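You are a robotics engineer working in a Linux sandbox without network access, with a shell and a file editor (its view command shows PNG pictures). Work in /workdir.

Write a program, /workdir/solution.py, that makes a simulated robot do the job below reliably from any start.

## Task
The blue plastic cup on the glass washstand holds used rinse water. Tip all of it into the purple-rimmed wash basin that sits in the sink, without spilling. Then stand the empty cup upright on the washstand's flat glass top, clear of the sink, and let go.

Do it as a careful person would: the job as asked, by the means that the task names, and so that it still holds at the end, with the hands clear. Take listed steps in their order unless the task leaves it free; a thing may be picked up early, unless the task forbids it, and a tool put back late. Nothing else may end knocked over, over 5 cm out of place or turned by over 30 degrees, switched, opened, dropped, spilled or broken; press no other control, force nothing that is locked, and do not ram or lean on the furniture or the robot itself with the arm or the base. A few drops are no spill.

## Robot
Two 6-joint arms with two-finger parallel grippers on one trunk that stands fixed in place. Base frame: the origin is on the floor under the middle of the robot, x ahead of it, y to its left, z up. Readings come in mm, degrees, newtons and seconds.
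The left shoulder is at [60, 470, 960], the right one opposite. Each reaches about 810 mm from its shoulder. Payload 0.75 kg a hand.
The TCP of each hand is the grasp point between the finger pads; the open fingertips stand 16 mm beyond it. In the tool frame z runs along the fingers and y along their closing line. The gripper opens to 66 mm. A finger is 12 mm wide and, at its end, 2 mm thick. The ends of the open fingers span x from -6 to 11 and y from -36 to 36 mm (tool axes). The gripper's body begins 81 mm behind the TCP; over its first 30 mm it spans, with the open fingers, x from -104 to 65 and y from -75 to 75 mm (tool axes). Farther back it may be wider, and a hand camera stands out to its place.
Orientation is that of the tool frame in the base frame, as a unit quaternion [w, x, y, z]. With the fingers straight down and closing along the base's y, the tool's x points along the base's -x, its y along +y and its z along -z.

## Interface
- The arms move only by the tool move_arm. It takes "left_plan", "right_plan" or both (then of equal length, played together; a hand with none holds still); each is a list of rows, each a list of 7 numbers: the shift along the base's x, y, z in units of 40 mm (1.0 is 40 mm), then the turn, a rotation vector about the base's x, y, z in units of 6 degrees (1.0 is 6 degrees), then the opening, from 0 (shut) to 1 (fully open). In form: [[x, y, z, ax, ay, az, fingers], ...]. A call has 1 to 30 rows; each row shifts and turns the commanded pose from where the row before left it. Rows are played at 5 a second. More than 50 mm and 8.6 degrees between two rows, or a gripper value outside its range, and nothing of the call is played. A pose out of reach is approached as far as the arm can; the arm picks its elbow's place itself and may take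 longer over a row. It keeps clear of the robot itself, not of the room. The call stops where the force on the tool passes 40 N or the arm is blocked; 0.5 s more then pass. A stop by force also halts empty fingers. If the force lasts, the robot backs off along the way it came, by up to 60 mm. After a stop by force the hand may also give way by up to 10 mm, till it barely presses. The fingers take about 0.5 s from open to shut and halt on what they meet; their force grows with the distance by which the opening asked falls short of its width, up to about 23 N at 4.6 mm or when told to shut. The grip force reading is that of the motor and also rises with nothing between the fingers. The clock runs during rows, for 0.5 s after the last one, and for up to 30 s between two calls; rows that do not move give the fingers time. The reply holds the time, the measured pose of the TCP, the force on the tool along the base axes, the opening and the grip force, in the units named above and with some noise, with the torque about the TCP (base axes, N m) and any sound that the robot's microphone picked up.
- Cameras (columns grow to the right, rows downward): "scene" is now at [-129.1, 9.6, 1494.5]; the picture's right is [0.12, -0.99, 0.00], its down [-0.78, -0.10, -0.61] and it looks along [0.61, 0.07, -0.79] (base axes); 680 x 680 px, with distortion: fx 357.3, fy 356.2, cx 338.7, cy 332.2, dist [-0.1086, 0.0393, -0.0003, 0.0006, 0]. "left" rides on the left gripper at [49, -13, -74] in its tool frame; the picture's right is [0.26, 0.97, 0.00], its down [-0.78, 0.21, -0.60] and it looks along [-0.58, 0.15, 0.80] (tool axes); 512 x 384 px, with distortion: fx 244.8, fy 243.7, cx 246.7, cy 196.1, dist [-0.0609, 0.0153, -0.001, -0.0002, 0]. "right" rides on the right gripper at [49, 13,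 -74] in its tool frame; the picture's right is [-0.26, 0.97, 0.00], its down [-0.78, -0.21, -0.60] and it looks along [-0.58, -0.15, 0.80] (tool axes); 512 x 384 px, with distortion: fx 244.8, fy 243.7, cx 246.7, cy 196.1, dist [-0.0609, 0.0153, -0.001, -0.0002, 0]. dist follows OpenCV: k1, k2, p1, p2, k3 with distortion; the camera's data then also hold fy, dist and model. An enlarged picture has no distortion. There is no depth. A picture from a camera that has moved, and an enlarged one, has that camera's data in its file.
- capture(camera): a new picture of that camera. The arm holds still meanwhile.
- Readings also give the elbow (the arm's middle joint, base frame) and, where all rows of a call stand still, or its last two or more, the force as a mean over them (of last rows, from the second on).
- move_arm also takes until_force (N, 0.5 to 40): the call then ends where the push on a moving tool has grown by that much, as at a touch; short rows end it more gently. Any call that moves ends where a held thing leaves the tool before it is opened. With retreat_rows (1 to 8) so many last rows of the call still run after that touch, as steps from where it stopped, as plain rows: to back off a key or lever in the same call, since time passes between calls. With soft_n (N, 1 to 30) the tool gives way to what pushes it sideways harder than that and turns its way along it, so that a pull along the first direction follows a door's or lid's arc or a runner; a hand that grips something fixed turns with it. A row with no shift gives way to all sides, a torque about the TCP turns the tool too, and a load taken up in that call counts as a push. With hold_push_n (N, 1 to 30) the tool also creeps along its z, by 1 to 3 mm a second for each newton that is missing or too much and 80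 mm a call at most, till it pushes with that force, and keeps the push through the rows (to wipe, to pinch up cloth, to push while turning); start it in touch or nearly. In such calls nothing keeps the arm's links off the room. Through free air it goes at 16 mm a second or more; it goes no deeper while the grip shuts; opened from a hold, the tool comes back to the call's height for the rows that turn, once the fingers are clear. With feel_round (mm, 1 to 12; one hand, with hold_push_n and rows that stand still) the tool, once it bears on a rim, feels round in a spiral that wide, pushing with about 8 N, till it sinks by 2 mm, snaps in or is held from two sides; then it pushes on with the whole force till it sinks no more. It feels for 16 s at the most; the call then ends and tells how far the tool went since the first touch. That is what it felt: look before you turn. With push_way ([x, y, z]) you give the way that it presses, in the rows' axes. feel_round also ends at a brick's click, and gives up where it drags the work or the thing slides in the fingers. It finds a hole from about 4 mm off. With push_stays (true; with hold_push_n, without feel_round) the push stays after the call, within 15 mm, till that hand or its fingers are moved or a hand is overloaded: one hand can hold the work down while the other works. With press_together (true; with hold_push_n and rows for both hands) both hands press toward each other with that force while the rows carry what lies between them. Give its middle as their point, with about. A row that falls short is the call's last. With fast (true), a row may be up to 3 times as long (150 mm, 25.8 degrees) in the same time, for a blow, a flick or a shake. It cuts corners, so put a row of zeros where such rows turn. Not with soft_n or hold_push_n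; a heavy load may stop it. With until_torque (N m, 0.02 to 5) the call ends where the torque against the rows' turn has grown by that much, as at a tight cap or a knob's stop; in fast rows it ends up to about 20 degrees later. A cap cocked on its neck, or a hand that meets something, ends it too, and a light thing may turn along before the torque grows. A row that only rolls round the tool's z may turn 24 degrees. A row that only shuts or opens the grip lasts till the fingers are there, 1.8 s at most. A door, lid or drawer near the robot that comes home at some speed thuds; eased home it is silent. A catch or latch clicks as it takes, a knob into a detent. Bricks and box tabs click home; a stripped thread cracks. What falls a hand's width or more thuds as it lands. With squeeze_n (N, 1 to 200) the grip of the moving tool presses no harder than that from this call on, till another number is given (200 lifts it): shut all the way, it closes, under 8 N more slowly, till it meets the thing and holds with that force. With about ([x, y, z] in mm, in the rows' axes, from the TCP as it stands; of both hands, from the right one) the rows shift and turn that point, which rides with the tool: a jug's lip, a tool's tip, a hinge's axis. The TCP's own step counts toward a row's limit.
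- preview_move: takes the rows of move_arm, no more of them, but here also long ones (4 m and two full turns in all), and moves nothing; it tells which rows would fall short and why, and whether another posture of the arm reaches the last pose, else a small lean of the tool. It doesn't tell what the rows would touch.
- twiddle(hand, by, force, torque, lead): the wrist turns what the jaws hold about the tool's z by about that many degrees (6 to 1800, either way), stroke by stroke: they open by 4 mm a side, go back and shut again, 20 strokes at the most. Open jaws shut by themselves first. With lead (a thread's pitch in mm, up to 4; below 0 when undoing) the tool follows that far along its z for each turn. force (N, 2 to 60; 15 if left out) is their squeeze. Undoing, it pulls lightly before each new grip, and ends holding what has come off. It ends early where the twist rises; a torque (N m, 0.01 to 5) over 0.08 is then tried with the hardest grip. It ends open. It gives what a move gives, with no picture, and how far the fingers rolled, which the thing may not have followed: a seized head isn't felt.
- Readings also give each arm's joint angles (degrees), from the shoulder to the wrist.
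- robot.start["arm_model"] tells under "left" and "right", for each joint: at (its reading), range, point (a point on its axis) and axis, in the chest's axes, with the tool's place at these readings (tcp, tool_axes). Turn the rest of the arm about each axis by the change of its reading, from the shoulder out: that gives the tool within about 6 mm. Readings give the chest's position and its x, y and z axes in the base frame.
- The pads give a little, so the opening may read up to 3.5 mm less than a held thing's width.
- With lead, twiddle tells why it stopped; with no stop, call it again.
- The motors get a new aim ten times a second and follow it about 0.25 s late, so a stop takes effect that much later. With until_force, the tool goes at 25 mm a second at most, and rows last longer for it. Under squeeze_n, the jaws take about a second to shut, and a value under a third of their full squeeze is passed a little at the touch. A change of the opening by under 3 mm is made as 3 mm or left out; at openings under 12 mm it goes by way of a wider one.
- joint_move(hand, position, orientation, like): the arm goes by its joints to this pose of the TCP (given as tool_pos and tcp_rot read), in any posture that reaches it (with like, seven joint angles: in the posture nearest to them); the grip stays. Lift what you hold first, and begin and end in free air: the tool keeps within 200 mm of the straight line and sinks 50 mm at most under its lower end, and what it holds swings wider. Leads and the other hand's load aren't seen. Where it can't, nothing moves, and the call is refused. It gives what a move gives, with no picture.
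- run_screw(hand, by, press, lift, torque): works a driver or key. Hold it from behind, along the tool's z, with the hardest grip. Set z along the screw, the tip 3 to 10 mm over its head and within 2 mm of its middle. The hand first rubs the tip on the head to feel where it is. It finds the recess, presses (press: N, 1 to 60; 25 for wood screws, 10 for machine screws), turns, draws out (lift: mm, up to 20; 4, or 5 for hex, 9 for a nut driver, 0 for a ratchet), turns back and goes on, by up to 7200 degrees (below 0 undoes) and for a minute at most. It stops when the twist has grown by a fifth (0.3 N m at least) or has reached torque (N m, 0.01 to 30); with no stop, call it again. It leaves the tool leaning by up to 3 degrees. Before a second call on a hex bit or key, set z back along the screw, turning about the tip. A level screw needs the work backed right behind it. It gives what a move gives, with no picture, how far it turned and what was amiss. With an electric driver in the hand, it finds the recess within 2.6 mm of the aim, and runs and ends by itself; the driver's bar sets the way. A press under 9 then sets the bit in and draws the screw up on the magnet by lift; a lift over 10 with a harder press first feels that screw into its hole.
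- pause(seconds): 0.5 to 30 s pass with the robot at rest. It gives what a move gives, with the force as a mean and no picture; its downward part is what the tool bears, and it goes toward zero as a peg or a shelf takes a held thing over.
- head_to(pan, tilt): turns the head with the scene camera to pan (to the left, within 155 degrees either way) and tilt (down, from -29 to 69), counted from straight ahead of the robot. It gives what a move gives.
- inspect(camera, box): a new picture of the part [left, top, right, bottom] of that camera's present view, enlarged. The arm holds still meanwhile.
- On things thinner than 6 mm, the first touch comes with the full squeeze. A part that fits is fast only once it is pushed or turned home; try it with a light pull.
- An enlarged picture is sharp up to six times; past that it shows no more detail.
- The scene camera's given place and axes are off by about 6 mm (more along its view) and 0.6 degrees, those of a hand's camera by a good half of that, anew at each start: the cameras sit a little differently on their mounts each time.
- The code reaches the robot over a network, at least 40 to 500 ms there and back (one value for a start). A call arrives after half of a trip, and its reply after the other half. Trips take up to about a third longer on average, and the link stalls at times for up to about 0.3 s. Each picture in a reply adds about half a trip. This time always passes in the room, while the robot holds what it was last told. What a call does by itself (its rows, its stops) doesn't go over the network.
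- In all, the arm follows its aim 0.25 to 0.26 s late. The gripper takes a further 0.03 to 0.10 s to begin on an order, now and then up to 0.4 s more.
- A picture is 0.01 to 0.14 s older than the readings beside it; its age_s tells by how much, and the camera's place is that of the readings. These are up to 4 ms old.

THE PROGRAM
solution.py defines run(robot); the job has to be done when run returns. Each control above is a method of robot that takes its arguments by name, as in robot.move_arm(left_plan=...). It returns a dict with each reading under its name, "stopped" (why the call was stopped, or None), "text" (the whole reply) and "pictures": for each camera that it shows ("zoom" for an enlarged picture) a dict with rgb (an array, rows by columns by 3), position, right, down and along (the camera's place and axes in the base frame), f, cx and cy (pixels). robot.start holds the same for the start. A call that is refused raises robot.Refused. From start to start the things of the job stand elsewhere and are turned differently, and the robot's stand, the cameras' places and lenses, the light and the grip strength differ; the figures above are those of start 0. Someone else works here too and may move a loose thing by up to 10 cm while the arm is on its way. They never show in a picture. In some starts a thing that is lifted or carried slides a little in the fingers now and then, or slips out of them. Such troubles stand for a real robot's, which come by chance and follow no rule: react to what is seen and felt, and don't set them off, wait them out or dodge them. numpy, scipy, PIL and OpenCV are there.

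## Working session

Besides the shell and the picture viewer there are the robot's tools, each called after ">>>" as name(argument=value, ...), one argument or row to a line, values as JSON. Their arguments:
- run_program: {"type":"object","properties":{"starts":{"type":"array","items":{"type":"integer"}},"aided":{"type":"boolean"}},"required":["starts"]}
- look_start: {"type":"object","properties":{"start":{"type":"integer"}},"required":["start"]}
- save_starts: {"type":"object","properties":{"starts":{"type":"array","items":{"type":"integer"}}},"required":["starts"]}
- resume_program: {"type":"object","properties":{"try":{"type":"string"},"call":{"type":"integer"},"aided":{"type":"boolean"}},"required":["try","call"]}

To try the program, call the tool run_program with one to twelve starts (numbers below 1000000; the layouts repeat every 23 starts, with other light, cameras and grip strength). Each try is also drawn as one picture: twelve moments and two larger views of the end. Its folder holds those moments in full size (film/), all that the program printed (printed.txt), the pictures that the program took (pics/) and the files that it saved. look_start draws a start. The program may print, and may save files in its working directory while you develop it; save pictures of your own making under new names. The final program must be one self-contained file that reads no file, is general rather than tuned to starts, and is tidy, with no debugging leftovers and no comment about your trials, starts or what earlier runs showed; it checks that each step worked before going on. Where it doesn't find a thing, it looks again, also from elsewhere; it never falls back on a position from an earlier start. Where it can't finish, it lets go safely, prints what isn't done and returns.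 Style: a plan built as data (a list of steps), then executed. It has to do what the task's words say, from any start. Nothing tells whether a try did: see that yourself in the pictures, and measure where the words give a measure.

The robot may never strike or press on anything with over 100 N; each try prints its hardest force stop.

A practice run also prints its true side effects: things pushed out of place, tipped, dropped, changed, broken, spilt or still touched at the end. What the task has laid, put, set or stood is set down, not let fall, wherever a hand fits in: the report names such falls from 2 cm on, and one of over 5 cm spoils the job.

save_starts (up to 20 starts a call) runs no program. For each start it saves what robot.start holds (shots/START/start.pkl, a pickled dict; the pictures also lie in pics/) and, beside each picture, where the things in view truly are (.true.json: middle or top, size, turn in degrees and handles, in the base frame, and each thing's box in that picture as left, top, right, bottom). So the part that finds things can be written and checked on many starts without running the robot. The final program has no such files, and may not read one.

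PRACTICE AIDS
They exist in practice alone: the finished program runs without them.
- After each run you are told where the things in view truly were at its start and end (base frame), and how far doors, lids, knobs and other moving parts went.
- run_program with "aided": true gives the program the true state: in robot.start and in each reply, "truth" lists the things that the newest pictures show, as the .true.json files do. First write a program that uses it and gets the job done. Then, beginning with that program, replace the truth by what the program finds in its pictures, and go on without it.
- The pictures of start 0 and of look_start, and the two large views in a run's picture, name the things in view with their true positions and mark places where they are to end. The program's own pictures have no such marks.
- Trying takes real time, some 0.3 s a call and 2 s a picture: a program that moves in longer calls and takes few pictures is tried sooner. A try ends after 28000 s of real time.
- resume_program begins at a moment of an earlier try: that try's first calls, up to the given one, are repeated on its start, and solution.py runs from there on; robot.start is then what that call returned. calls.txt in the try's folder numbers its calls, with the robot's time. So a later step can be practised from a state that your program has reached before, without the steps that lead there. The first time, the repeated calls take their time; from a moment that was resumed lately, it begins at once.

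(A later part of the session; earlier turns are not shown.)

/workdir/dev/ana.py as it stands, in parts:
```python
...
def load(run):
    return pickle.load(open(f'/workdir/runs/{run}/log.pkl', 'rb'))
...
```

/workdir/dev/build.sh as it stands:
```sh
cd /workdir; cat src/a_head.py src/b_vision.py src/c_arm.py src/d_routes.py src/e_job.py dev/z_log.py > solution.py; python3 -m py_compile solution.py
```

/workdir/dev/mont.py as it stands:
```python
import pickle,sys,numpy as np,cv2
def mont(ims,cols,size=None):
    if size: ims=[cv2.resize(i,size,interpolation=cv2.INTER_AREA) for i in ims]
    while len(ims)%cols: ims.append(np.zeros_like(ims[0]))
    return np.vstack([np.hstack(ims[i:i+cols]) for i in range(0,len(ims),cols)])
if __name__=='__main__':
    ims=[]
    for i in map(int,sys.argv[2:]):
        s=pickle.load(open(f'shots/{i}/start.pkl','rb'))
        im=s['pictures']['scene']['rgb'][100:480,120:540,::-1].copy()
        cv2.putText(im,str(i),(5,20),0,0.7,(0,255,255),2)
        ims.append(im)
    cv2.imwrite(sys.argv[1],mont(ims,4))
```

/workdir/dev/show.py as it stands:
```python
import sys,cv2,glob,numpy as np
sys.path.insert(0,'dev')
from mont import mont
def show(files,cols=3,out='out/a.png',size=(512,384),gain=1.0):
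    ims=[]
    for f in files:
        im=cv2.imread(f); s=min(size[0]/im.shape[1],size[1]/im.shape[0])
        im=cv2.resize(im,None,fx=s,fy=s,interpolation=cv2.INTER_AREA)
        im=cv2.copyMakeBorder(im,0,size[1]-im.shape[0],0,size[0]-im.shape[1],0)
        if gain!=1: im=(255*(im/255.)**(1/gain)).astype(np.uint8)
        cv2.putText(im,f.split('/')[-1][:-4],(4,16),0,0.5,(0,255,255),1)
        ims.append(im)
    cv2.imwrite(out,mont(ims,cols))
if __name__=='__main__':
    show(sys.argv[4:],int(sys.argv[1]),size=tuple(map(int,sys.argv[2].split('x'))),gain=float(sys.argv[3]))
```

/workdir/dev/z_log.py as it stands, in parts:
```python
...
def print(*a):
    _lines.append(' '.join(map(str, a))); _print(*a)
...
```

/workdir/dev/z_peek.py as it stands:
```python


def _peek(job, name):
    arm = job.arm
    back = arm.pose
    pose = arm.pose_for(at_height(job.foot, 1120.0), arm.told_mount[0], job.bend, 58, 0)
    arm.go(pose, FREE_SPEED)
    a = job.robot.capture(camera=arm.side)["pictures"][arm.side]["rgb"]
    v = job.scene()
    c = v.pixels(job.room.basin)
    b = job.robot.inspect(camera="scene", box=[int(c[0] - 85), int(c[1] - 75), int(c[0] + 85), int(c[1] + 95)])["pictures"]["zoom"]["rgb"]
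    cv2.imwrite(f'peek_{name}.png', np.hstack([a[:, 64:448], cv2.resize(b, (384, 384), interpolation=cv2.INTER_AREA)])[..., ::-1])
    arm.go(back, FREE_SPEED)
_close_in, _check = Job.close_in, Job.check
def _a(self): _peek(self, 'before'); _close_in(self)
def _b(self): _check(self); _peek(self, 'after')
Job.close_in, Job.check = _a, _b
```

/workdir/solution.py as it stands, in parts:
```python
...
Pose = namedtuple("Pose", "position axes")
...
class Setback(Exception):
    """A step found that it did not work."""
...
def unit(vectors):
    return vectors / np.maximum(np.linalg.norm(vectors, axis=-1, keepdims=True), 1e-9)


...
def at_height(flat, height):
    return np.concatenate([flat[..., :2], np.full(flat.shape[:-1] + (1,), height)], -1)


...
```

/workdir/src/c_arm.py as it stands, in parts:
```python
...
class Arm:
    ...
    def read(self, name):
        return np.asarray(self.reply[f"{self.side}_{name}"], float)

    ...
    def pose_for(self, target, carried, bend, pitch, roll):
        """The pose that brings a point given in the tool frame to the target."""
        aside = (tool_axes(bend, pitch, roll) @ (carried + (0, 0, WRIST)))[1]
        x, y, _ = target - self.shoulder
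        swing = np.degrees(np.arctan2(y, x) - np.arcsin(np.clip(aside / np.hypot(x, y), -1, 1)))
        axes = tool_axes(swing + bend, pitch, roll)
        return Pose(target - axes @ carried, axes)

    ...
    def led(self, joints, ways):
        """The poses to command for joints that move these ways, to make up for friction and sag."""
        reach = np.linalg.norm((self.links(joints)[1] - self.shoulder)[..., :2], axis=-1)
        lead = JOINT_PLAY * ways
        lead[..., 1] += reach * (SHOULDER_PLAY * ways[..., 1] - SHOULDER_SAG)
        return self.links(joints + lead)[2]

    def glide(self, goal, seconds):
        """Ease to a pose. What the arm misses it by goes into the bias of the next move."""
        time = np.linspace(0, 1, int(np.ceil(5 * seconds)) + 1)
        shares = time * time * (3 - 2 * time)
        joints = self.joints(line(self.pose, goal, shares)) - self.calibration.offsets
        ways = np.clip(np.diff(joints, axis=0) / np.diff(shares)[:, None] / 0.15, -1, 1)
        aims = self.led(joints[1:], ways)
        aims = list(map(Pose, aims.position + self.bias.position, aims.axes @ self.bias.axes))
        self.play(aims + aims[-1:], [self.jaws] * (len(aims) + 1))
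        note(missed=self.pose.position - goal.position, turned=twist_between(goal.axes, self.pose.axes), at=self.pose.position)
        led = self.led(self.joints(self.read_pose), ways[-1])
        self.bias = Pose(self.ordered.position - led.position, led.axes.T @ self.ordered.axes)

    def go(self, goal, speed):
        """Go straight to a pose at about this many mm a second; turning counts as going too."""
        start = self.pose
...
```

View /workdir/out/a.png

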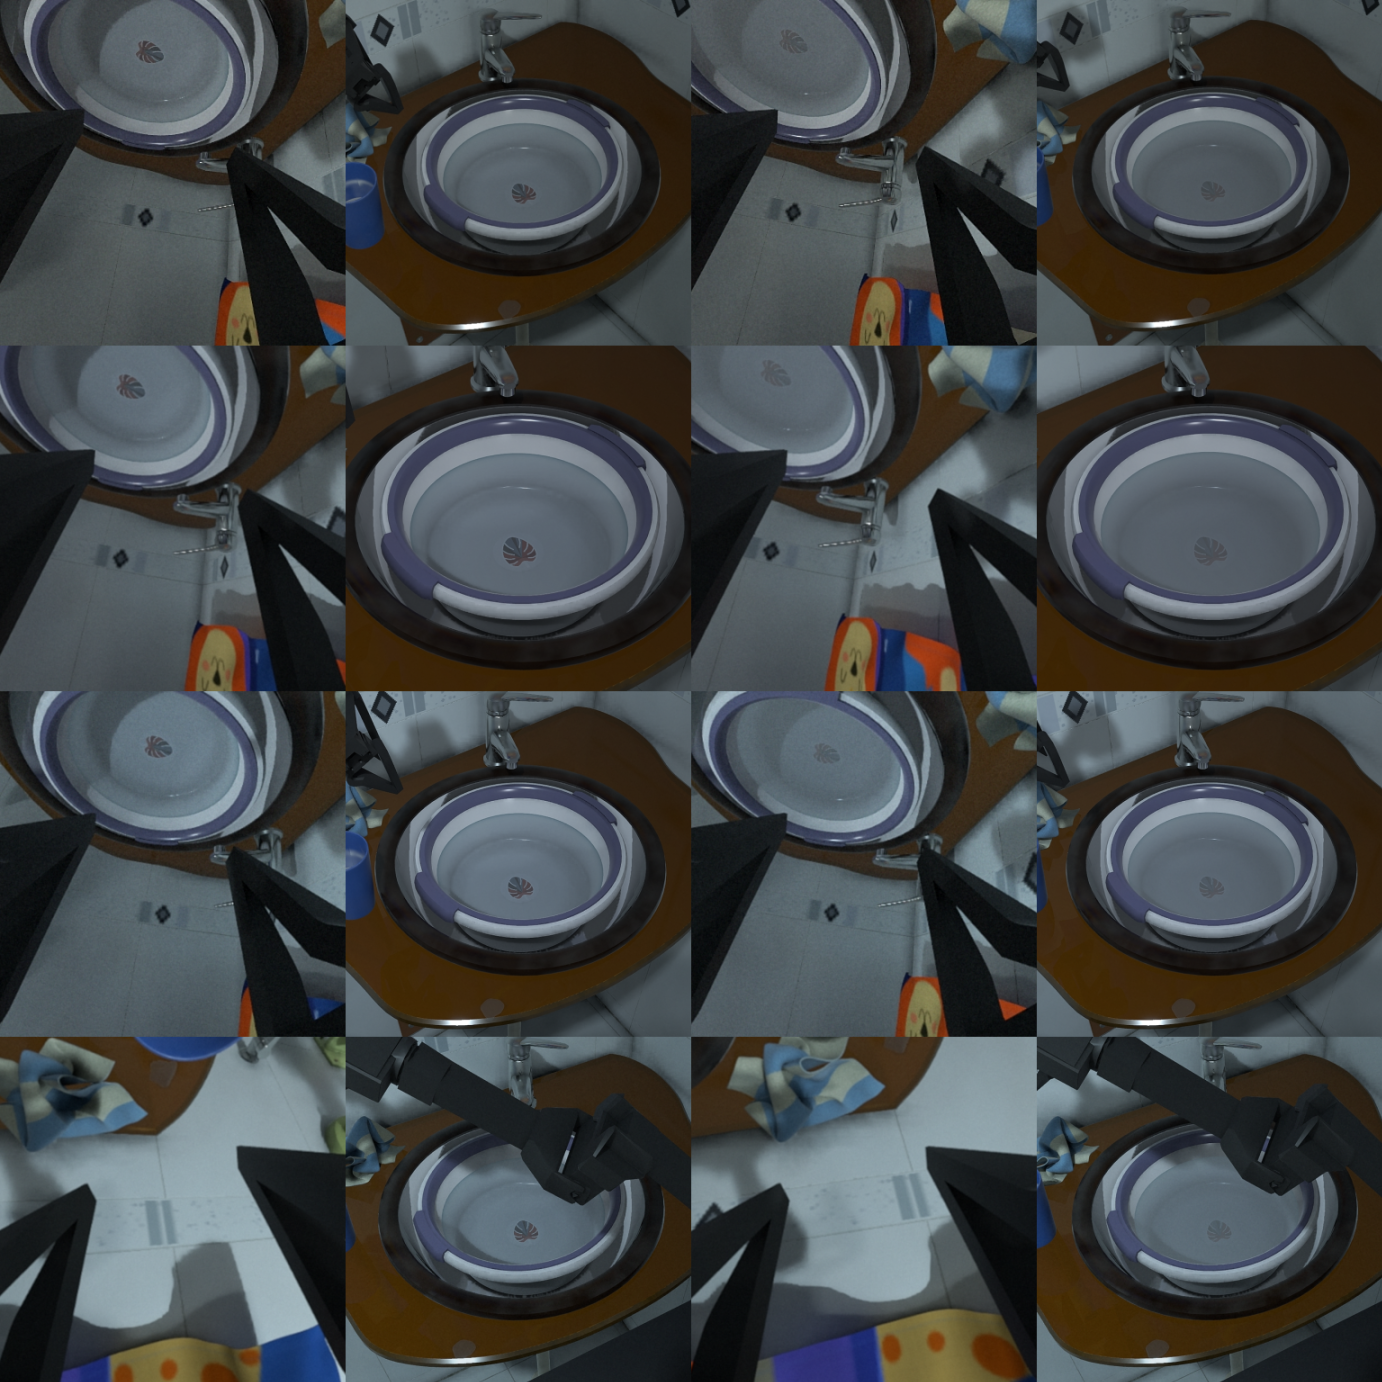

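```bash
cd /workdir; python3 - <<'EOF'
import pickle
st, log = pickle.load(open('runs/012_start122/log.pkl', 'rb'))
for i in (6, 10, 17):
    print(i + 1, log[i][2]['stopped'], '\n', log[i][2]['text'][:900], '\n', [k for k in log[i][2]])
EOF
```

```text
7 None 
 time: 15.5
left_tool_pos: [300.3, 470.2, 1157.7]
left_tcp_rot: [-0.004, -0.002, 1.0, 0.001]
left_force: [0.6, 0.5, 0.7]
left_ft_torque: [-0.02, 0.01, -0.04]
left_opening: 66.0
left_finger_force: 0.2
left_joint angles: [0.1, -19.3, 0.0, 90.9, -0.1, 108.9, 0.2]
left_elbow: [17.0, 469.9, 1263.0]
right_tool_pos: [524.1, -19.1, 1050.7]
right_tcp_rot: [0.272, -0.219, 0.935, 0.058]
right_force: [-3.5, -4.9, -0.7]
right_ft_torque: [0.25, -0.36, 0.1]
right_opening: 66.0
right_finger_force: 0.2
right_joint angles: [47.8, 51.3, 0.0, 15.4, -11.9, 83.1, 19.6]
right_elbow: [242.0, -269.0, 1101.0]
right joints allow a turn about the tool's z of: [0.0, 0.0]
chest position: [0.2, -0.1, 960.1]
chest axes: [[1.0, 0.0, 0.0], [0.0, 1.0, 0.0], [0.0, 0.0, 1.0]]
head pan, tilt: [-29.6, 52.2] 
 ['stopped', 'text', 'time', 'left_tool_pos', 'left_tcp_rot', 'left_force', 'left_ft_torque', 'left_opening', 'left_finger_force', 'left_joint angles', 'left_elbow', 'right_tool_pos', 'right_tcp_rot', 'right_force', 'right_ft_torque', 'right_opening', 'right_finger_force', 'right_joint angles', 'right_elbow', "right joints allow a turn about the tool's z of", 'chest position', 'chest axes', 'head pan, tilt', 'pictures']
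11 None 
 time: 18.2
left_tool_pos: [300.2, 470.3, 1157.7]
left_tcp_rot: [-0.004, -0.002, 1.0, 0.001]
left_force: [0.0, -0.6, -0.3]
left_ft_torque: [-0.08, -0.02, -0.01]
left_opening: 66.0
left_finger_force: 0.0
left_joint angles: [0.1, -19.3, 0.0, 90.9, -0.2, 108.9, 0.2]
left_elbow: [17.0, 469.9, 1263.0]
right_tool_pos: [524.1, -18.3, 1052.5]
right_tcp_rot: [0.274, -0.219, 0.934, 0.061]
right_force: [-0.6, -1.4, -4.9]
right_ft_torque: [0.22, -0.38, 0.03]
right_opening: 66.0
right_finger_force: 0.1
right_joint angles: [47.8, 51.5, 0.0, 14.7, -11.8, 83.2, 19.5]
right_elbow: [242.9, -269.0, 1099.9]
right hand out of reach, approached as far as the arm can: row 1 (row 1: the arm is stretched; short by 10.0 mm and 1.0 degrees)
right joints allow a turn about the tool's z of: [150.0, -190.0]
chest position: [0.2, -0.1, 960.1]
chest axes: [[1.0, 0.0, 0.0], [0.0, 1.0, 0.0], [0.0, 0.0, 1.0]]
head pan, til 
 ['stopped', 'text', 'time', 'left_tool_pos', 'left_tcp_rot', 'left_force', 'left_ft_torque', 'left_opening', 'left_finger_force', 'left_joint angles', 'left_elbow', 'right_tool_pos', 'right_tcp_rot', 'right_force', 'right_ft_torque', 'right_opening', 'right_finger_force', 'right_joint angles', 'right_elbow', 'right hand out of reach, approached as far as the arm can', "right joints allow a turn about the tool's z of", 'chest position', 'chest axes', 'head pan, tilt', 'pictures']
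18 None 
 time: 32.0
left_tool_pos: [300.2, 470.3, 1157.7]
left_tcp_rot: [-0.004, -0.002, 1.0, 0.002]
left_force: [-0.2, 0.3, -0.3]
left_ft_torque: [-0.04, -0.05, 0.04]
left_opening: 66.0
left_finger_force: 0.1
left_joint angles: [0.1, -19.3, 0.0, 90.9, -0.2, 108.9, 0.2]
left_elbow: [17.0, 469.9, 1263.0]
right_tool_pos: [523.4, -17.9, 1060.5]
right_tcp_rot: [0.279, -0.219, 0.932, 0.067]
right_force: [-4.3, -3.2, 2.0]
right_ft_torque: [0.26, -0.38, 0.0]
right_opening: 66.0
right_finger_force: 0.1
right_joint angles: [47.8, 51.1, 0.0, 14.3, -11.5, 83.2, 19.4]
right_elbow: [242.0, -268.9, 1102.0]
right joints allow a turn about the tool's z of: [0.0, 0.0]
chest position: [0.2, -0.1, 960.1]
chest axes: [[1.0, 0.0, 0.0], [0.0, 1.0, 0.0], [0.0, 0.0, 1.0]]
head pan, tilt: [-29.6, 52.2] 
 ['stopped', 'text', 'time', 'left_tool_pos', 'left_tcp_rot', 'left_force', 'left_ft_torque', 'left_opening', 'left_finger_force', 'left_joint angles', 'left_elbow', 'right_tool_pos', 'right_tcp_rot', 'right_force', 'right_ft_torque', 'right_opening', 'right_finger_force', 'right_joint angles', 'right_elbow', "right joints allow a turn about the tool's z of", 'chest position', 'chest axes', 'head pan, tilt', 'pictures']
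```

```bash
cd /workdir; python3 - <<'EOF'
s = open('dev/z_peek.py').read()
s = s.replace("""    pose = arm.pose_for(at_height(job.foot, 1120.0), arm.told_mount[0], job.bend, 58, 0)
""", """    if arm.side != 'left': return
    pose = arm.pose_for(at_height(job.foot, 1130.0), arm.told_mount[0], 0, 89, 0)
    pose = Pose(pose.position - 18 * unit(at_height(job.foot - arm.shoulder, 0.0)), pose.axes)
""").replace("a[:, 64:448]", "cv2.resize(a[:192, 150:342], (384, 384))")
open('dev/z_peek.py', 'w').write(s)
s = open('src/c_arm.py').read()
s = s.replace("""        self.bias = Pose(self.ordered.position - led.position, led.axes.T @ self.ordered.axes)
""", """        self.bias = Pose(self.ordered.position - led.position, led.axes.T @ self.ordered.axes)
        if np.linalg.norm(self.pose.position - goal.position) > 20:
            raise Setback("the arm did not get there")
""")
open('src/c_arm.py', 'w').write(s)
EOF
sh dev/build.sh; cat dev/z_peek.py >> solution.py; python3 -m py_compile solution.py
```

```text
(no output)
```

>>> run_program(
  starts=[109,110,111,112,113,114,115,116],
)

```text
start 109: the program ran to its end; ended at 157 s after 76 calls; force stops 0; side effects: none; picture: runs/013_start109/film.png
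truly, at the start (base frame, mm): plastic cup middle [349.0, 269.0, 930.0], turned -57.0 degrees; purple-rimmed wash basin middle [522.0, 72.0, 846.0], turned -42.0 degrees; amber glass washstand middle [548.0, 77.0, 490.0], turned -45.0 degrees; wiping rag middle [542.0, 347.0, 896.0], its own corners [[482.0, 432.0, 881.0], [467.0, 356.0, 890.0], [586.0, 291.0, 887.0], [573.0, 332.0, 883.0]], 38% lying open; animal print curtain middle [625.0, 289.0, 1465.0], its own corners [[377.0, 504.0, 1137.0], [871.0, 53.0, 1131.0], [885.0, 26.0, 1800.0], [392.0, 519.0, 1800.0]], 5% lying open
truly, at the end (base frame, mm): plastic cup middle [396.0, 303.0, 930.0], turned -50.0 degrees; purple-rimmed wash basin middle [522.0, 72.0, 846.0], turned -42.0 degrees; amber glass washstand middle [548.0, 77.0, 490.0], turned -45.0 degrees; wiping rag middle [542.0, 347.0, 896.0], its own corners [[482.0, 432.0, 881.0], [467.0, 356.0, 890.0], [586.0, 291.0, 887.0], [573.0, 332.0, 883.0]], 38% lying open; animal print curtain middle [625.0, 289.0, 1465.0], its own corners [[377.0, 504.0, 1137.0], [871.0, 53.0, 1131.0], [885.0, 26.0, 1800.0], [392.0, 519.0, 1800.0]], 5% lying open
truly, parts that move: mixer lever turns from 0 (shut) to 28 (open) degrees: -0 at the start, -0 to -0 on the way, -0 at the end; mixer collar turns from -60 (shut) to 60 (open) degrees: 50.2 at the start, 50.2 to 50.2 on the way, 50.2 at the end; low wall tap lever turns from 0 (shut) to 80 (open) degrees: 0 at the start, 0 to 0 on the way, 0 at the end
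Done: the water is in the basin, and the empty cup stands on the glass.

start 110: the program ran to its end; ended at 134 s after 76 calls; force stops 0; side effects: none; picture: runs/013_start110/film.png
truly, at the start (base frame, mm): plastic cup middle [359.0, 332.0, 930.0], turned -6.0 degrees; purple-rimmed wash basin middle [486.0, 107.0, 846.0], turned -42.0 degrees; amber glass washstand middle [512.0, 113.0, 490.0], turned -45.0 degrees; wiping rag middle [507.0, 383.0, 896.0], its own corners [[447.0, 468.0, 881.0], [431.0, 391.0, 890.0], [551.0, 327.0, 887.0], [537.0, 367.0, 883.0]], 38% lying open; animal print curtain middle [590.0, 324.0, 1465.0], its own corners [[341.0, 540.0, 1137.0], [836.0, 89.0, 1131.0], [849.0, 62.0, 1800.0], [356.0, 554.0, 1800.0]], 5% lying open
truly, at the end (base frame, mm): plastic cup middle [360.0, 341.0, 930.0], turned -4.0 degrees; purple-rimmed wash basin middle [486.0, 107.0, 846.0], turned -42.0 degrees; amber glass washstand middle [512.0, 113.0, 490.0], turned -45.0 degrees; wiping rag middle [507.0, 383.0, 896.0], its own corners [[447.0, 468.0, 881.0], [431.0, 391.0, 890.0], [551.0, 327.0, 887.0], [537.0, 367.0, 883.0]], 38% lying open; animal print curtain middle [590.0, 324.0, 1465.0], its own corners [[341.0, 540.0, 1137.0], [836.0, 89.0, 1131.0], [849.0, 62.0, 1800.0], [356.0, 554.0, 1800.0]], 5% lying open
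truly, parts that move: mixer lever turns from 0 (shut) to 28 (open) degrees: -0 at the start, -0 to -0 on the way, -0 at the end; mixer collar turns from -60 (shut) to 60 (open) degrees: 50.2 at the start, 50.2 to 50.2 on the way, 50.2 at the end; low wall tap lever turns from 0 (shut) to 80 (open) degrees: 0 at the start, 0 to 0 on the way, 0 at the end
Done: the water is in the basin, and the empty cup stands on the glass.

start 111: the program ran to its end; ended at 129 s after 74 calls; force stops 0; side effects: none; picture: runs/013_start111/film.png
truly, at the start (base frame, mm): plastic cup middle [344.0, 323.0, 930.0], turned -135.0 degrees; purple-rimmed wash basin middle [486.0, 107.0, 846.0], turned -42.0 degrees; amber glass washstand middle [512.0, 113.0, 490.0], turned -45.0 degrees; wiping rag middle [507.0, 383.0, 896.0], its own corners [[447.0, 468.0, 881.0], [431.0, 391.0, 890.0], [551.0, 327.0, 887.0], [537.0, 367.0, 883.0]], 38% lying open; animal print curtain middle [590.0, 324.0, 1465.0], its own corners [[341.0, 540.0, 1137.0], [836.0, 89.0, 1131.0], [849.0, 62.0, 1800.0], [356.0, 554.0, 1800.0]], 5% lying open
truly, at the end (base frame, mm): plastic cup middle [359.0, 341.0, 930.0], turned -132.0 degrees; purple-rimmed wash basin middle [486.0, 107.0, 846.0], turned -42.0 degrees; amber glass washstand middle [512.0, 113.0, 490.0], turned -45.0 degrees; wiping rag middle [507.0, 383.0, 896.0], its own corners [[447.0, 468.0, 881.0], [431.0, 391.0, 890.0], [551.0, 327.0, 887.0], [537.0, 367.0, 883.0]], 38% lying open; animal print curtain middle [590.0, 324.0, 1465.0], its own corners [[341.0, 540.0, 1137.0], [836.0, 89.0, 1131.0], [849.0, 62.0, 1800.0], [356.0, 554.0, 1800.0]], 5% lying open
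truly, parts that move: mixer lever turns from 0 (shut) to 28 (open) degrees: -0 at the start, -0 to -0 on the way, -0 at the end; mixer collar turns from -60 (shut) to 60 (open) degrees: 50.2 at the start, 50.2 to 50.2 on the way, 50.2 at the end; low wall tap lever turns from 0 (shut) to 80 (open) degrees: 0 at the start, 0 to 0 on the way, 0 at the end
Done: the water is in the basin, and the empty cup stands on the glass.

start 112: the program ran to its end; ended at 130 s after 76 calls; force stops 0; side effects: none; picture: runs/013_start112/film.png
truly, at the start (base frame, mm): plastic cup middle [358.0, 371.0, 930.0], turned 57.0 degrees; purple-rimmed wash basin middle [486.0, 107.0, 846.0], turned -42.0 degrees; amber glass washstand middle [512.0, 113.0, 490.0], turned -45.0 degrees; wiping rag middle [507.0, 383.0, 896.0], its own corners [[447.0, 468.0, 881.0], [431.0, 391.0, 890.0], [551.0, 327.0, 887.0], [537.0, 367.0, 883.0]], 38% lying open; animal print curtain middle [591.0, 324.0, 1465.0], its own corners [[355.0, 524.0, 1135.0], [836.0, 88.0, 1131.0], [849.0, 62.0, 1800.0], [356.0, 554.0, 1800.0]], 5% lying open
truly, at the end (base frame, mm): plastic cup middle [366.0, 357.0, 930.0], turned 50.0 degrees; purple-rimmed wash basin middle [486.0, 107.0, 846.0], turned -42.0 degrees; amber glass washstand middle [512.0, 113.0, 490.0], turned -45.0 degrees; wiping rag middle [507.0, 383.0, 896.0], its own corners [[447.0, 468.0, 881.0], [431.0, 391.0, 890.0], [551.0, 327.0, 887.0], [537.0, 367.0, 883.0]], 38% lying open; animal print curtain middle [590.0, 325.0, 1465.0], its own corners [[341.0, 543.0, 1136.0], [836.0, 88.0, 1131.0], [849.0, 62.0, 1800.0], [356.0, 554.0, 1800.0]], 5% lying open
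truly, parts that move: mixer lever turns from 0 (shut) to 28 (open) degrees: -0 at the start, -0 to -0 on the way, -0 at the end; mixer collar turns from -60 (shut) to 60 (open) degrees: 50.2 at the start, 50.2 to 50.2 on the way, 50.2 at the end; low wall tap lever turns from 0 (shut) to 80 (open) degrees: 0 at the start, 0 to 0 on the way, 0 at the end
Done: the water is in the basin, and the empty cup stands on the glass.

start 113: the program ran to its end; ended at 149 s after 94 calls; force stops 0; side effects: beaker is still touched; picture: runs/013_start113/film.png
truly, at the start (base frame, mm): plastic cup middle [363.0, 323.0, 930.0], turned 16.0 degrees; purple-rimmed wash basin middle [486.0, 107.0, 846.0], turned -42.0 degrees; amber glass washstand middle [512.0, 113.0, 490.0], turned -45.0 degrees; wiping rag middle [507.0, 383.0, 896.0], its own corners [[447.0, 468.0, 881.0], [431.0, 391.0, 890.0], [551.0, 327.0, 887.0], [537.0, 367.0, 883.0]], 38% lying open; animal print curtain middle [590.0, 324.0, 1465.0], its own corners [[341.0, 540.0, 1137.0], [836.0, 89.0, 1131.0], [849.0, 62.0, 1800.0], [356.0, 554.0, 1800.0]], 5% lying open; mixer lever middle [711.0, 174.0, 998.0], turned to -0.0 degrees (shut 0.0, open 28.0); mixer collar middle [715.0, 184.0, 979.0], turned to 50.2 degrees (shut -60.0, open 60.0)
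truly, at the end (base frame, mm): plastic cup middle [362.0, 344.0, 1003.0], turned 14.0 degrees; purple-rimmed wash basin middle [486.0, 107.0, 846.0], turned -42.0 degrees; amber glass washstand middle [512.0, 113.0, 490.0], turned -45.0 degrees; wiping rag middle [507.0, 383.0, 896.0], its own corners [[447.0, 468.0, 881.0], [431.0, 391.0, 890.0], [551.0, 327.0, 887.0], [537.0, 367.0, 883.0]], 38% lying open; mixer collar middle [715.0, 184.0, 979.0], turned to 50.2 degrees (shut -60.0, open 60.0); mixer lever middle [711.0, 174.0, 998.0], turned to -0.0 degrees (shut 0.0, open 28.0)
truly, parts that move: mixer lever turns from 0 (shut) to 28 (open) degrees: -0 at the start, -0 to -0 on the way, -0 at the end; mixer collar turns from -60 (shut) to 60 (open) degrees: 50.2 at the start, 50.2 to 50.2 on the way, 50.2 at the end; low wall tap lever turns from 0 (shut) to 80 (open) degrees: 0 at the start, 0 to 0 on the way, 0 at the end
Could not lift the cup: the hand's camera does not show how the cup sits.
Could not right the cup: the hand's camera does not show how the cup sits.
Could not right the cup: the hand's camera does not show how the cup sits.
Could not right the cup: the hand's camera does not show how the cup sits.
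Could not right the cup: the hand's camera does not show how the cup sits.
Could not right the cup: the hand's camera does not show how the cup sits.
Could not bring the cup over the glass: the hand's camera does not show how the cup sits.
Could not set the cup down: the cup does not stand flat on the glass.
Could not bring the cup over the glass: there is no clear place for the cup on the glass.
Could not bring the cup over the glass: there is no clear place for the cup on the glass.
Not done: the cup is still in the hand, with no safe place to let go.

start 114: the program ran to its end; ended at 144 s after 72 calls; force stops 0; side effects: none; picture: runs/013_start114/film.png
truly, at the start (base frame, mm): plastic cup middle [419.0, 332.0, 930.0], turned -44.0 degrees; purple-rimmed wash basin middle [522.0, 72.0, 846.0], turned -42.0 degrees; amber glass washstand middle [548.0, 77.0, 490.0], turned -45.0 degrees; wiping rag middle [542.0, 347.0, 896.0], its own corners [[482.0, 432.0, 881.0], [467.0, 356.0, 890.0], [586.0, 291.0, 887.0], [573.0, 332.0, 883.0]], 38% lying open
truly, at the end (base frame, mm): plastic cup middle [421.0, 331.0, 930.0], turned -36.0 degrees; purple-rimmed wash basin middle [522.0, 72.0, 846.0], turned -42.0 degrees; amber glass washstand middle [548.0, 77.0, 490.0], turned -45.0 degrees; wiping rag middle [542.0, 347.0, 896.0], its own corners [[482.0, 432.0, 881.0], [467.0, 356.0, 890.0], [586.0, 291.0, 887.0], [573.0, 332.0, 883.0]], 38% lying open
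truly, parts that move: mixer collar turns from -60 (shut) to 60 (open) degrees: 50.2 at the start, 50.2 to 50.2 on the way, 50.2 at the end; mixer lever turns from 0 (shut) to 28 (open) degrees: -0 at the start, -0 to -0 on the way, -0 at the end; low wall tap lever turns from 0 (shut) to 80 (open) degrees: 0 at the start, 0 to 0 on the way, 0 at the end
Done: the water is in the basin, and the empty cup stands on the glass.

start 115: the program ran to its end; ended at 149 s after 73 calls; force stops 0; side effects: none; picture: runs/013_start115/film.png
truly, at the start (base frame, mm): plastic cup middle [364.0, 377.0, 930.0], turned 59.0 degrees; purple-rimmed wash basin middle [486.0, 107.0, 846.0], turned -42.0 degrees; amber glass washstand middle [512.0, 113.0, 490.0], turned -45.0 degrees; wiping rag middle [507.0, 383.0, 896.0], its own corners [[447.0, 468.0, 881.0], [431.0, 391.0, 890.0], [551.0, 327.0, 887.0], [537.0, 367.0, 883.0]], 38% lying open; animal print curtain middle [590.0, 324.0, 1465.0], its own corners [[341.0, 540.0, 1137.0], [836.0, 89.0, 1131.0], [849.0, 62.0, 1800.0], [356.0, 554.0, 1800.0]], 5% lying open
truly, at the end (base frame, mm): plastic cup middle [375.0, 366.0, 930.0], turned 56.0 degrees; purple-rimmed wash basin middle [486.0, 107.0, 846.0], turned -42.0 degrees; amber glass washstand middle [512.0, 113.0, 490.0], turned -45.0 degrees; wiping rag middle [507.0, 383.0, 896.0], its own corners [[447.0, 468.0, 881.0], [431.0, 391.0, 890.0], [551.0, 327.0, 887.0], [537.0, 367.0, 883.0]], 38% lying open; animal print curtain middle [590.0, 324.0, 1465.0], its own corners [[341.0, 540.0, 1137.0], [836.0, 89.0, 1131.0], [849.0, 62.0, 1800.0], [356.0, 554.0, 1800.0]], 5% lying open
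truly, parts that move: mixer collar turns from -60 (shut) to 60 (open) degrees: 50.2 at the start, 50.2 to 50.2 on the way, 50.2 at the end; mixer lever turns from 0 (shut) to 28 (open) degrees: -0 at the start, -0 to -0 on the way, -0 at the end; low wall tap lever turns from 0 (shut) to 80 (open) degrees: 0 at the start, 0 to 0 on the way, 0 at the end
Done: the water is in the basin, and the empty cup stands on the glass.

start 116: the program ran to its end; ended at 146 s after 77 calls; force stops 0; side effects: none; picture: runs/013_start116/film.png
truly, at the start (base frame, mm): plastic cup middle [319.0, 312.0, 930.0], turned 41.0 degrees; purple-rimmed wash basin middle [486.0, 107.0, 846.0], turned -42.0 degrees; amber glass washstand middle [512.0, 113.0, 490.0], turned -45.0 degrees; wiping rag middle [507.0, 383.0, 896.0], its own corners [[447.0, 468.0, 881.0], [431.0, 391.0, 890.0], [551.0, 327.0, 887.0], [537.0, 367.0, 883.0]], 38% lying open; animal print curtain middle [590.0, 324.0, 1465.0], its own corners [[341.0, 540.0, 1137.0], [836.0, 89.0, 1131.0], [849.0, 62.0, 1800.0], [356.0, 554.0, 1800.0]], 5% lying open
truly, at the end (base frame, mm): plastic cup middle [358.0, 342.0, 930.0], turned 48.0 degrees; purple-rimmed wash basin middle [486.0, 107.0, 846.0], turned -42.0 degrees; amber glass washstand middle [512.0, 113.0, 490.0], turned -45.0 degrees; wiping rag middle [507.0, 383.0, 896.0], its own corners [[447.0, 468.0, 881.0], [431.0, 391.0, 890.0], [551.0, 327.0, 887.0], [537.0, 367.0, 883.0]], 38% lying open; animal print curtain middle [590.0, 324.0, 1465.0], its own corners [[341.0, 540.0, 1137.0], [836.0, 89.0, 1131.0], [849.0, 62.0, 1800.0], [356.0, 554.0, 1800.0]], 5% lying open
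truly, parts that move: mixer lever turns from 0 (shut) to 28 (open) degrees: -0 at the start, -0 to -0 on the way, -0 at the end; mixer collar turns from -60 (shut) to 60 (open) degrees: 50.2 at the start, 50.2 to 50.2 on the way, 50.2 at the end; low wall tap lever turns from 0 (shut) to 80 (open) degrees: 0 at the start, 0 to 0 on the way, 0 at the end
Done: the water is in the basin, and the empty cup stands on the glass.
```

```bash
cd /workdir; python3 dev/brief.py 013_start113 | sed -n 20,75p | cut -c1-170; ls runs/013_start113/pics/*.png | xargs -n1 basename | tr '\n' ' '; python3 - <<'EOF'
import cv2, numpy as np
ks = (109, 110, 111, 112, 114, 115, 116)
rows = [np.hstack([cv2.imread(f'runs/013_start{k}/peek_{n}.png')[:, :384] for k in ks]) for n in ('before', 'after')]
im = cv2.resize(np.vstack(rows), None, fx=0.6, fy=0.6, interpolation=cv2.INTER_AREA)
cv2.imwrite('out/b.png', (255 * (im / 255.) ** 0.75).astype(np.uint8))
EOF
```

```text
[17] left ag0.87 lk0.83 tool[21.1 0.6 44] cost 0.2 [-1.4 -0.4 0.2 2.2 -1.6 3.4 364 323]
[18] t=27.9 r6 o65.9  at[356 329 919] miss[-0.0 -0.2 0.9]
[19] left ag0.87 lk0.84 tool[23.7 0.4 31] cost 0.3 [-1.4 -0.3 0.2 2.2 -1.6 3.4 364 323]
[20] t=30.1 r6 o65.9  at[364 324 910] miss[-0.1 0.5 -0.1]
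[21] left ag0.96 lk0.83 tool[22.0 0.3 18.3] cost 0.1 [-1.4 -0.3 0.2 2.2 -1.6 3.4 364 323]
[22] t=32.7 r7 o59.7 
[23] left ag0.93 lk0.80 tool[22.8 -0.1 18.1] cup[364 322 931] tilt 0
[24] t=35.7 r10 o61.6  at[364 321 976] miss[-0.4 -1.1 -2.6]
[25] left ag0.54 lk0.47 tool[31 1.7 27.7]
[26] left ag0.36 lk0.97 tool[14.9 -11.8 8.8]
Could not lift the cup: the hands camera does not show how the cup sits.
[27] left ag0.49 lk0.32 tool[34 2.6 10.2]
[28] left ag0.43 lk0.88 tool[17.0 -9.8 7.5]
Could not right the cup: the hands camera does not show how the cup sits.
[29] left ag0.51 lk0.52 tool[31 1.3 31]
[30] left ag0.46 lk0.97 tool[12.6 -15.1 10.5]
Could not right the cup: the hands camera does not show how the cup sits.
[31] left ag0.44 lk0.30 tool[34 2.4 14.5]
[32] left ag0.45 lk0.93 tool[12.7 -13.8 8.7]
Could not right the cup: the hands camera does not show how the cup sits.
[33] left ag0.42 lk0.30 tool[35 2.7 8.1]
[34] left ag0.33 lk0.92 tool[15.7 -10.6 2.3]
Could not right the cup: the hands camera does not show how the cup sits.
[35] left ag0.53 lk0.42 tool[32 2.3 25.9]
[36] left ag0.54 lk0.90 tool[14.3 -10.6 10.4]
Could not right the cup: the hands camera does not show how the cup sits.
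[37] left ag0.61 lk0.44 tool[31 2.2 26.5] cup[359 322 985] tilt 8
[38] t=49.2 r4 o61.6  at[364 321 980] miss[0.7 0.4 1.1]
[39] left ag0.97 lk0.59 tool[27.7 0.4 33] cup[359 326 986] tilt 18
[40] scene
      pour=22.00 way=-1.00 extra=0.00 cross=22.00 z=980.07 basin=[489 109 895]
[41] t=55.1 r22 o61.6  at[491 107 978] miss[0.0 2.5 -2.3]
[42] left ag0.91 lk0.67 tool[27.5 0.4 33] cup[489 112 985] tilt 0
[43] t=60.3 r21 o61.6  at[479 70 984] miss[-0.7 -2.7 1.0]
[44] left ag0.82 lk0.68 tool[27.4 0.3 34] cup[476 74 989] tilt 22
[45] t=65.2 r19 o61.6  at[476 48 981] miss[0.3 1.7 -1.8]
[46] left ag1.00 lk0.77 tool[27.4 0.2 34] cup[472 54 986] tilt 41
[47] t=69.9 r18 o61.6  at[476 23.8 978] miss[0.4 -1.2 1.7]
[48] left ag0.91 lk0.80 tool[27.5 0.5 34] cup[473 30 982] tilt 62
[49] t=75.4 r22 o61.0  at[484 13.0 986] miss[0.3 0.3 -0.4]
[50] left ag0.91 lk0.83 tool[27.4 0.4 33] cup[480 20.8 989] tilt 88
[51] t=81.8 r27 o60.5  at[508 22.5 1036] miss[1.7 0.2 0.8]
[52] left ag1.00 lk0.79 tool[26.3 -0.1 30] cup[503 33 1036] tilt 117
[53] pause {seconds: 3
[54] left ag1.00 lk0.80 tool[26.2 -0.1 30] cup[503 33 1036] tilt 117
[55] t=90.0 r15 o59.7  at[485 8.1 988] miss[-1.0 -0.5 0.1]
[56] t=94.5 r19 o59.7  at[476 44 980] miss[-0.5 0.7 -0.4]
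[57] t=98.7 r18 o59.7  at[492 103 973] miss[0.3 -0.7 1.3]
[58] left ag0.81 lk0.65 tool[24.2 -0.3 27.0] cup[489 109 987] tilt 0
[59] scene
      merit=50.92 cross=22.00 bend=-22.00 foot=[362 345 880] own=[-262 78 880] tried=6.00
[60] t=104.8 r23 o58.9  at[365 340 981] miss[-2.0 -0.9 1.6]
[61] left ag1.00 lk0.43 tool[14.4 -0.4 23.9]
[62] left ag0.46 lk0.87 tool[-1.8 -14.5 6.0]
Could not bring the cup over the glass: the hands camera does not show how the cup sits.
[63] left ag1.00 lk0.43 tool[14.3 -0.3 24.1]
000_left.png 000_right.png 000_scene.png 001_scene.png 003_scene.png 004_left.png 006_left.png 009_left.png 010_scene.png 011_zoom.png 015_left.png 017_left.png 020_left.png 022_left.png 024_left.png 027_left.png 029_left.png 030_left.png 031_left.png 032_left.png 034_left.png 035_left.png 036_left.png 037_left.png 038_left.png 040_left.png 041_left.png 042_left.png 043_left.png 046_left.png 047_scene.png 050_left.png 053_left.png 055_left.png 058_left.png 061_left.png 064_left.png 066_left.png 072_left.png 073_scene.png 076_left.png 077_left.png 078_left.png 079_left.png 082_left.png 083_left.png 084_scene.png 086_left.png 088_left.png 089_left.png 099_left.png 100_left.png 101_left.png 102_left.png 105_left.png 106_left.png 107_scene.png 108_left.png 109_left.png 111_left.png 112_left.png 113_scene.png 
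```

View /workdir/out/b.png

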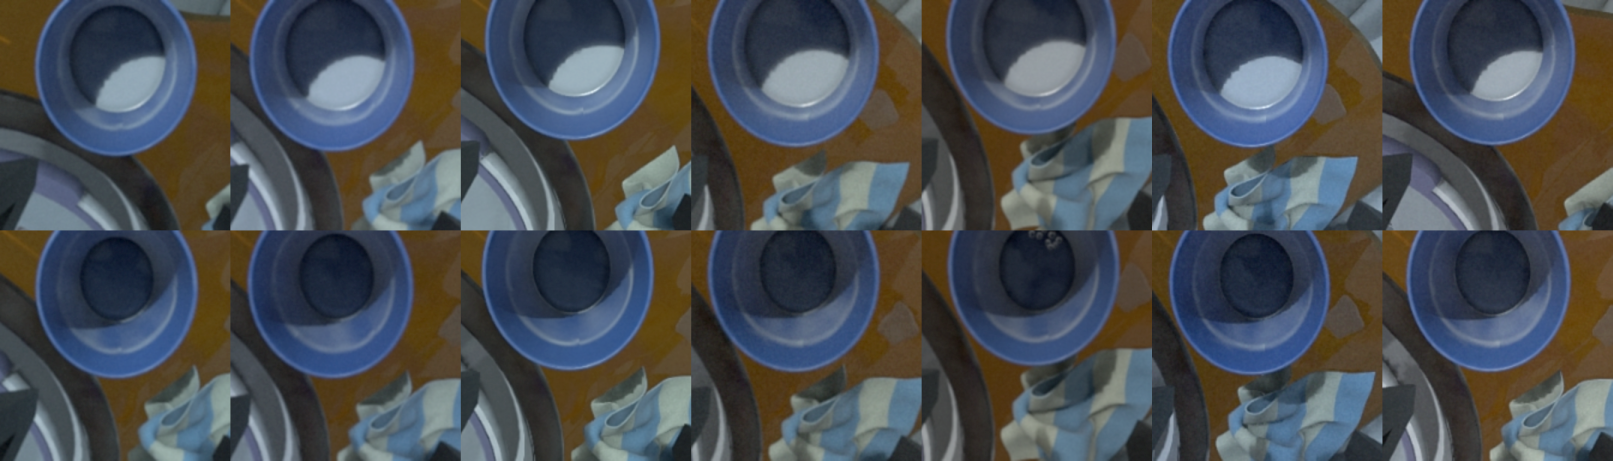

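```bash
cd /workdir; P=runs/013_start113/pics; python3 dev/show.py 4 400x300 1.3 $P/027_left.png $P/029_left.png $P/046_left.png $P/050_left.png $P/072_left.png $P/076_left.png $P/082_left.png $P/086_left.png $P/088_left.png $P/099_left.png $P/105_left.png runs/013_start114/peek_after.png; python3 dev/brief.py 013_start113 | sed -n 75,125p | cut -c1-170;  python3 dev/brief.py 013_start114 | grep -B1 -A3 pause
```

```text
[63] left ag1.00 lk0.43 tool[14.3 -0.3 24.1]
[64] left ag0.41 lk1.00 tool[-0.5 -15.7 7.0] cup[360 344 995] tilt 0
[65] t=110.5 r4 o58.9  at[366 340 981] miss[0.7 0.5 0.1]
[66] left ag0.96 lk0.42 tool[14.2 -0.4 23.9]
[67] left ag0.39 lk0.87 tool[-3.6 -15.9 8.5] cup[360 344 995] tilt 0
[68] scene
      merit=52.00 cross=22.00 bend=-22.00 foot=[362 345 880] own=[-262 78 880] tried=6.00
[69] t=114.8 r4 o58.9  at[367 342 980] miss[0.1 1.3 -1.0]
[70] left ag1.00 lk0.43 tool[14.2 -0.3 24.3] cup[364 344 1001] tilt 0
[71] t=117.5 r7 o58.9  at[363 342 938] miss[-0.0 -1.3 1.4]
[72] left ag1.00 lk0.52 tool[14.1 -0.3 23.6]
[73] left ag0.49 lk0.15 tool[-3.5 -11.6 26.7] cup[361 343 959] tilt 0
[74] t=122.0 r7 o58.9  at[364 344 918] miss[0.5 0.4 -0.2]
[75] t=123.4 r4 o58.9  at[364 344 916] miss[-0.0 -0.5 0.8]
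[76] t=124.9 r4 o58.9  at[363 343 913] miss[-0.7 -0.0 -0.4]
[77] t=126.4 r4 o58.9  at[362 344 910] miss[-0.5 0.4 -0.6]
[78] t=127.9 r4 o58.9  at[363 344 910] miss[1.1 -0.3 2.5]
[79] t=129.4 r4 o58.9  at[365 343 910] miss[1.1 -0.3 2.5]
[80] t=130.8 r4 o58.9  at[365 343 910] miss[0.1 -0.2 -0.0]
[81] left ag1.00 lk0.52 tool[14.1 -0.3 23.7]
[82] left ag0.63 lk0.83 tool[11.7 -1.2 13.8] cup[349 357 940] tilt 20
      touched=1.00 foot=[361 345 893] lean=19.62
Could not set the cup down: the cup does not stand flat on the glass.
[83] left ag0.59 lk0.69 tool[11.9 -0.9 17.9]
[84] left ag0.68 lk0.81 tool[11.9 -1.4 11.3] cup[348 357 942] tilt 20
[85] t=138.0 r9 o58.6  at[364 344 980] miss[-0.4 0.6 1.5]
[86] left ag0.49 lk0.89 tool[15.8 -9.8 1.9]
[87] left ag0.45 lk0.94 tool[-3.8 -10.3 7.3] cup[347 358 1012] tilt 20
[88] scene
      merit=-9000000000.00 cross=-9000000000.00 bend=50.00 foot=[861 42 880] own=[306 214 880] tried=1404.00
Could not bring the cup over the glass: there is no clear place for the cup on the glass.
[89] left ag0.48 lk0.68 tool[15.2 -7.4 -9.7]
[90] left ag0.51 lk0.94 tool[-3.2 -11.1 5.7] cup[347 358 1012] tilt 20
[91] t=146.4 r4 o58.6  at[365 343 983] miss[1.2 -0.7 2.0]
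[92] left ag0.39 lk0.89 tool[13.4 -5.8 -3.0]
[93] left ag0.38 lk0.88 tool[-2.2 -16.4 1.2] cup[348 357 1014] tilt 20
[94] scene
      merit=-9000000000.00 cross=-9000000000.00 bend=50.00 foot=[866 47 880] own=[306 222 880] tried=1416.00
Could not bring the cup over the glass: there is no clear place for the cup on the glass.
Not done: the cup is still in the hand, with no safe place to let go.
[39] left ag0.85 lk0.77 tool[25.1 0.5 13.1] cup[514 -12.2 989] tilt 115
[40] pause {seconds: 3
[41] left ag0.87 lk0.76 tool[25.0 0.6 13.2] cup[514 -12.2 989] tilt 115
[42] t=80.1 r14 o58.5  at[468 -31 968] miss[0.6 -0.6 0.2]
[43] t=85.0 r18 o58.0  at[465 11.9 971] miss[0.9 1.8 0.1]
```

View /workdir/out/a.png

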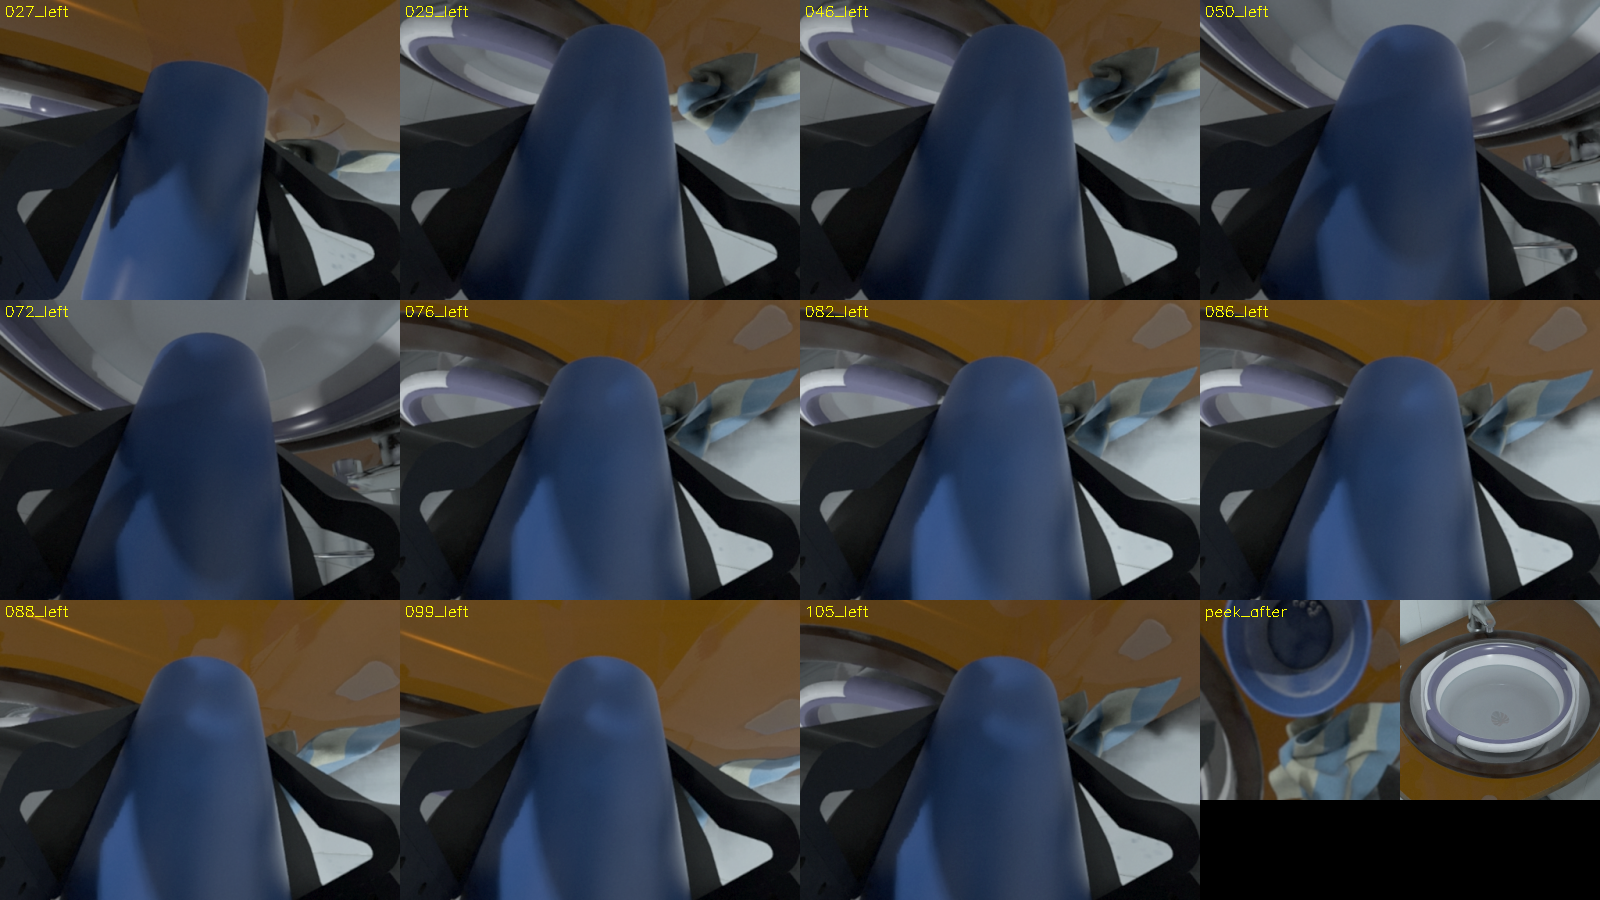

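```bash
cd /workdir; python3 dev/brief.py 013_start114 | grep "tilt" | cut -c1-150; ls runs/013_start114/pics/*.png runs/013_start114/film | xargs -n1 basename | tr '\n' ' '; python3 - <<'EOF'
import pickle, cv2, numpy as np
ims = []
for k in (114, 115):
    st, log = pickle.load(open(f'runs/013_start{k}/log.pkl', 'rb'))
    p = [r['pictures']['left']['rgb'] for n, kk, r in log if n == 'capture' and kk['camera'] == 'left'][-1]
    ims.append(cv2.resize(p[:150, 140:340, ::-1], None, fx=4, fy=4, interpolation=cv2.INTER_CUBIC))
cv2.imwrite('out/a.png', (255 * (np.hstack(ims) / 255.) ** 0.6).astype(np.uint8))
EOF
```

```text
[23] left ag1.00 lk0.83 tool[23.7 0.2 17.1] cup[417 334 930] tilt 0
[25] left ag0.82 lk0.76 tool[23.6 0.3 17.4] cup[416 334 996] tilt 0
[29] left ag0.88 lk0.79 tool[23.8 0.0 17.1] cup[520 68 1048] tilt 0
[31] left ag0.92 lk0.77 tool[23.6 -0.1 17.7] cup[491 43 990] tilt 24
[33] left ag0.95 lk0.81 tool[23.6 -0.2 18.1] cup[477 22.0 988] tilt 45
[35] left ag0.88 lk0.85 tool[23.6 -0.0 17.6] cup[471 2.1 981] tilt 66
[37] left ag0.92 lk0.86 tool[25.2 0.6 13.9] cup[479 -11.2 973] tilt 91
[39] left ag0.85 lk0.77 tool[25.1 0.5 13.1] cup[514 -12.2 989] tilt 115
[41] left ag0.87 lk0.76 tool[25.0 0.6 13.2] cup[514 -12.2 989] tilt 115
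[45] left ag0.88 lk0.67 tool[22.9 0.1 6.5] cup[519 71 989] tilt 0
[49] left ag0.84 lk0.55 tool[23.3 -0.1 5.5] cup[415 336 1057] tilt 0
[51] left ag0.89 lk0.53 tool[20.7 0.0 0.0] cup[414 332 964] tilt 0
[61] left ag0.85 lk0.55 tool[20.6 0.2 0.1] cup[419 333 930] tilt 0
000_left.png 000_right.png 000_scene.png 001_scene.png 003_scene.png 004_left.png 006_left.png 009_left.png 010_scene.png 011_zoom.png 015_left.png 017_left.png 020_left.png 022_left.png 024_left.png 027_left.png 029_left.png 030_scene.png 034_left.png 036_left.png 039_left.png 042_left.png 045_left.png 048_left.png 050_left.png 056_left.png 057_scene.png 061_left.png 063_left.png 076_left.png 078_left.png 082_scene.png 084_left.png 085_scene.png 086_zoom.png film: 00_0s.png 01_4s.png 02_20s.png 03_33s.png 04_45s.png 05_60s.png 06_80s.png 07_90s.png 08_106s.png 09_118s.png 10_135s.png 11_144s.png 
```

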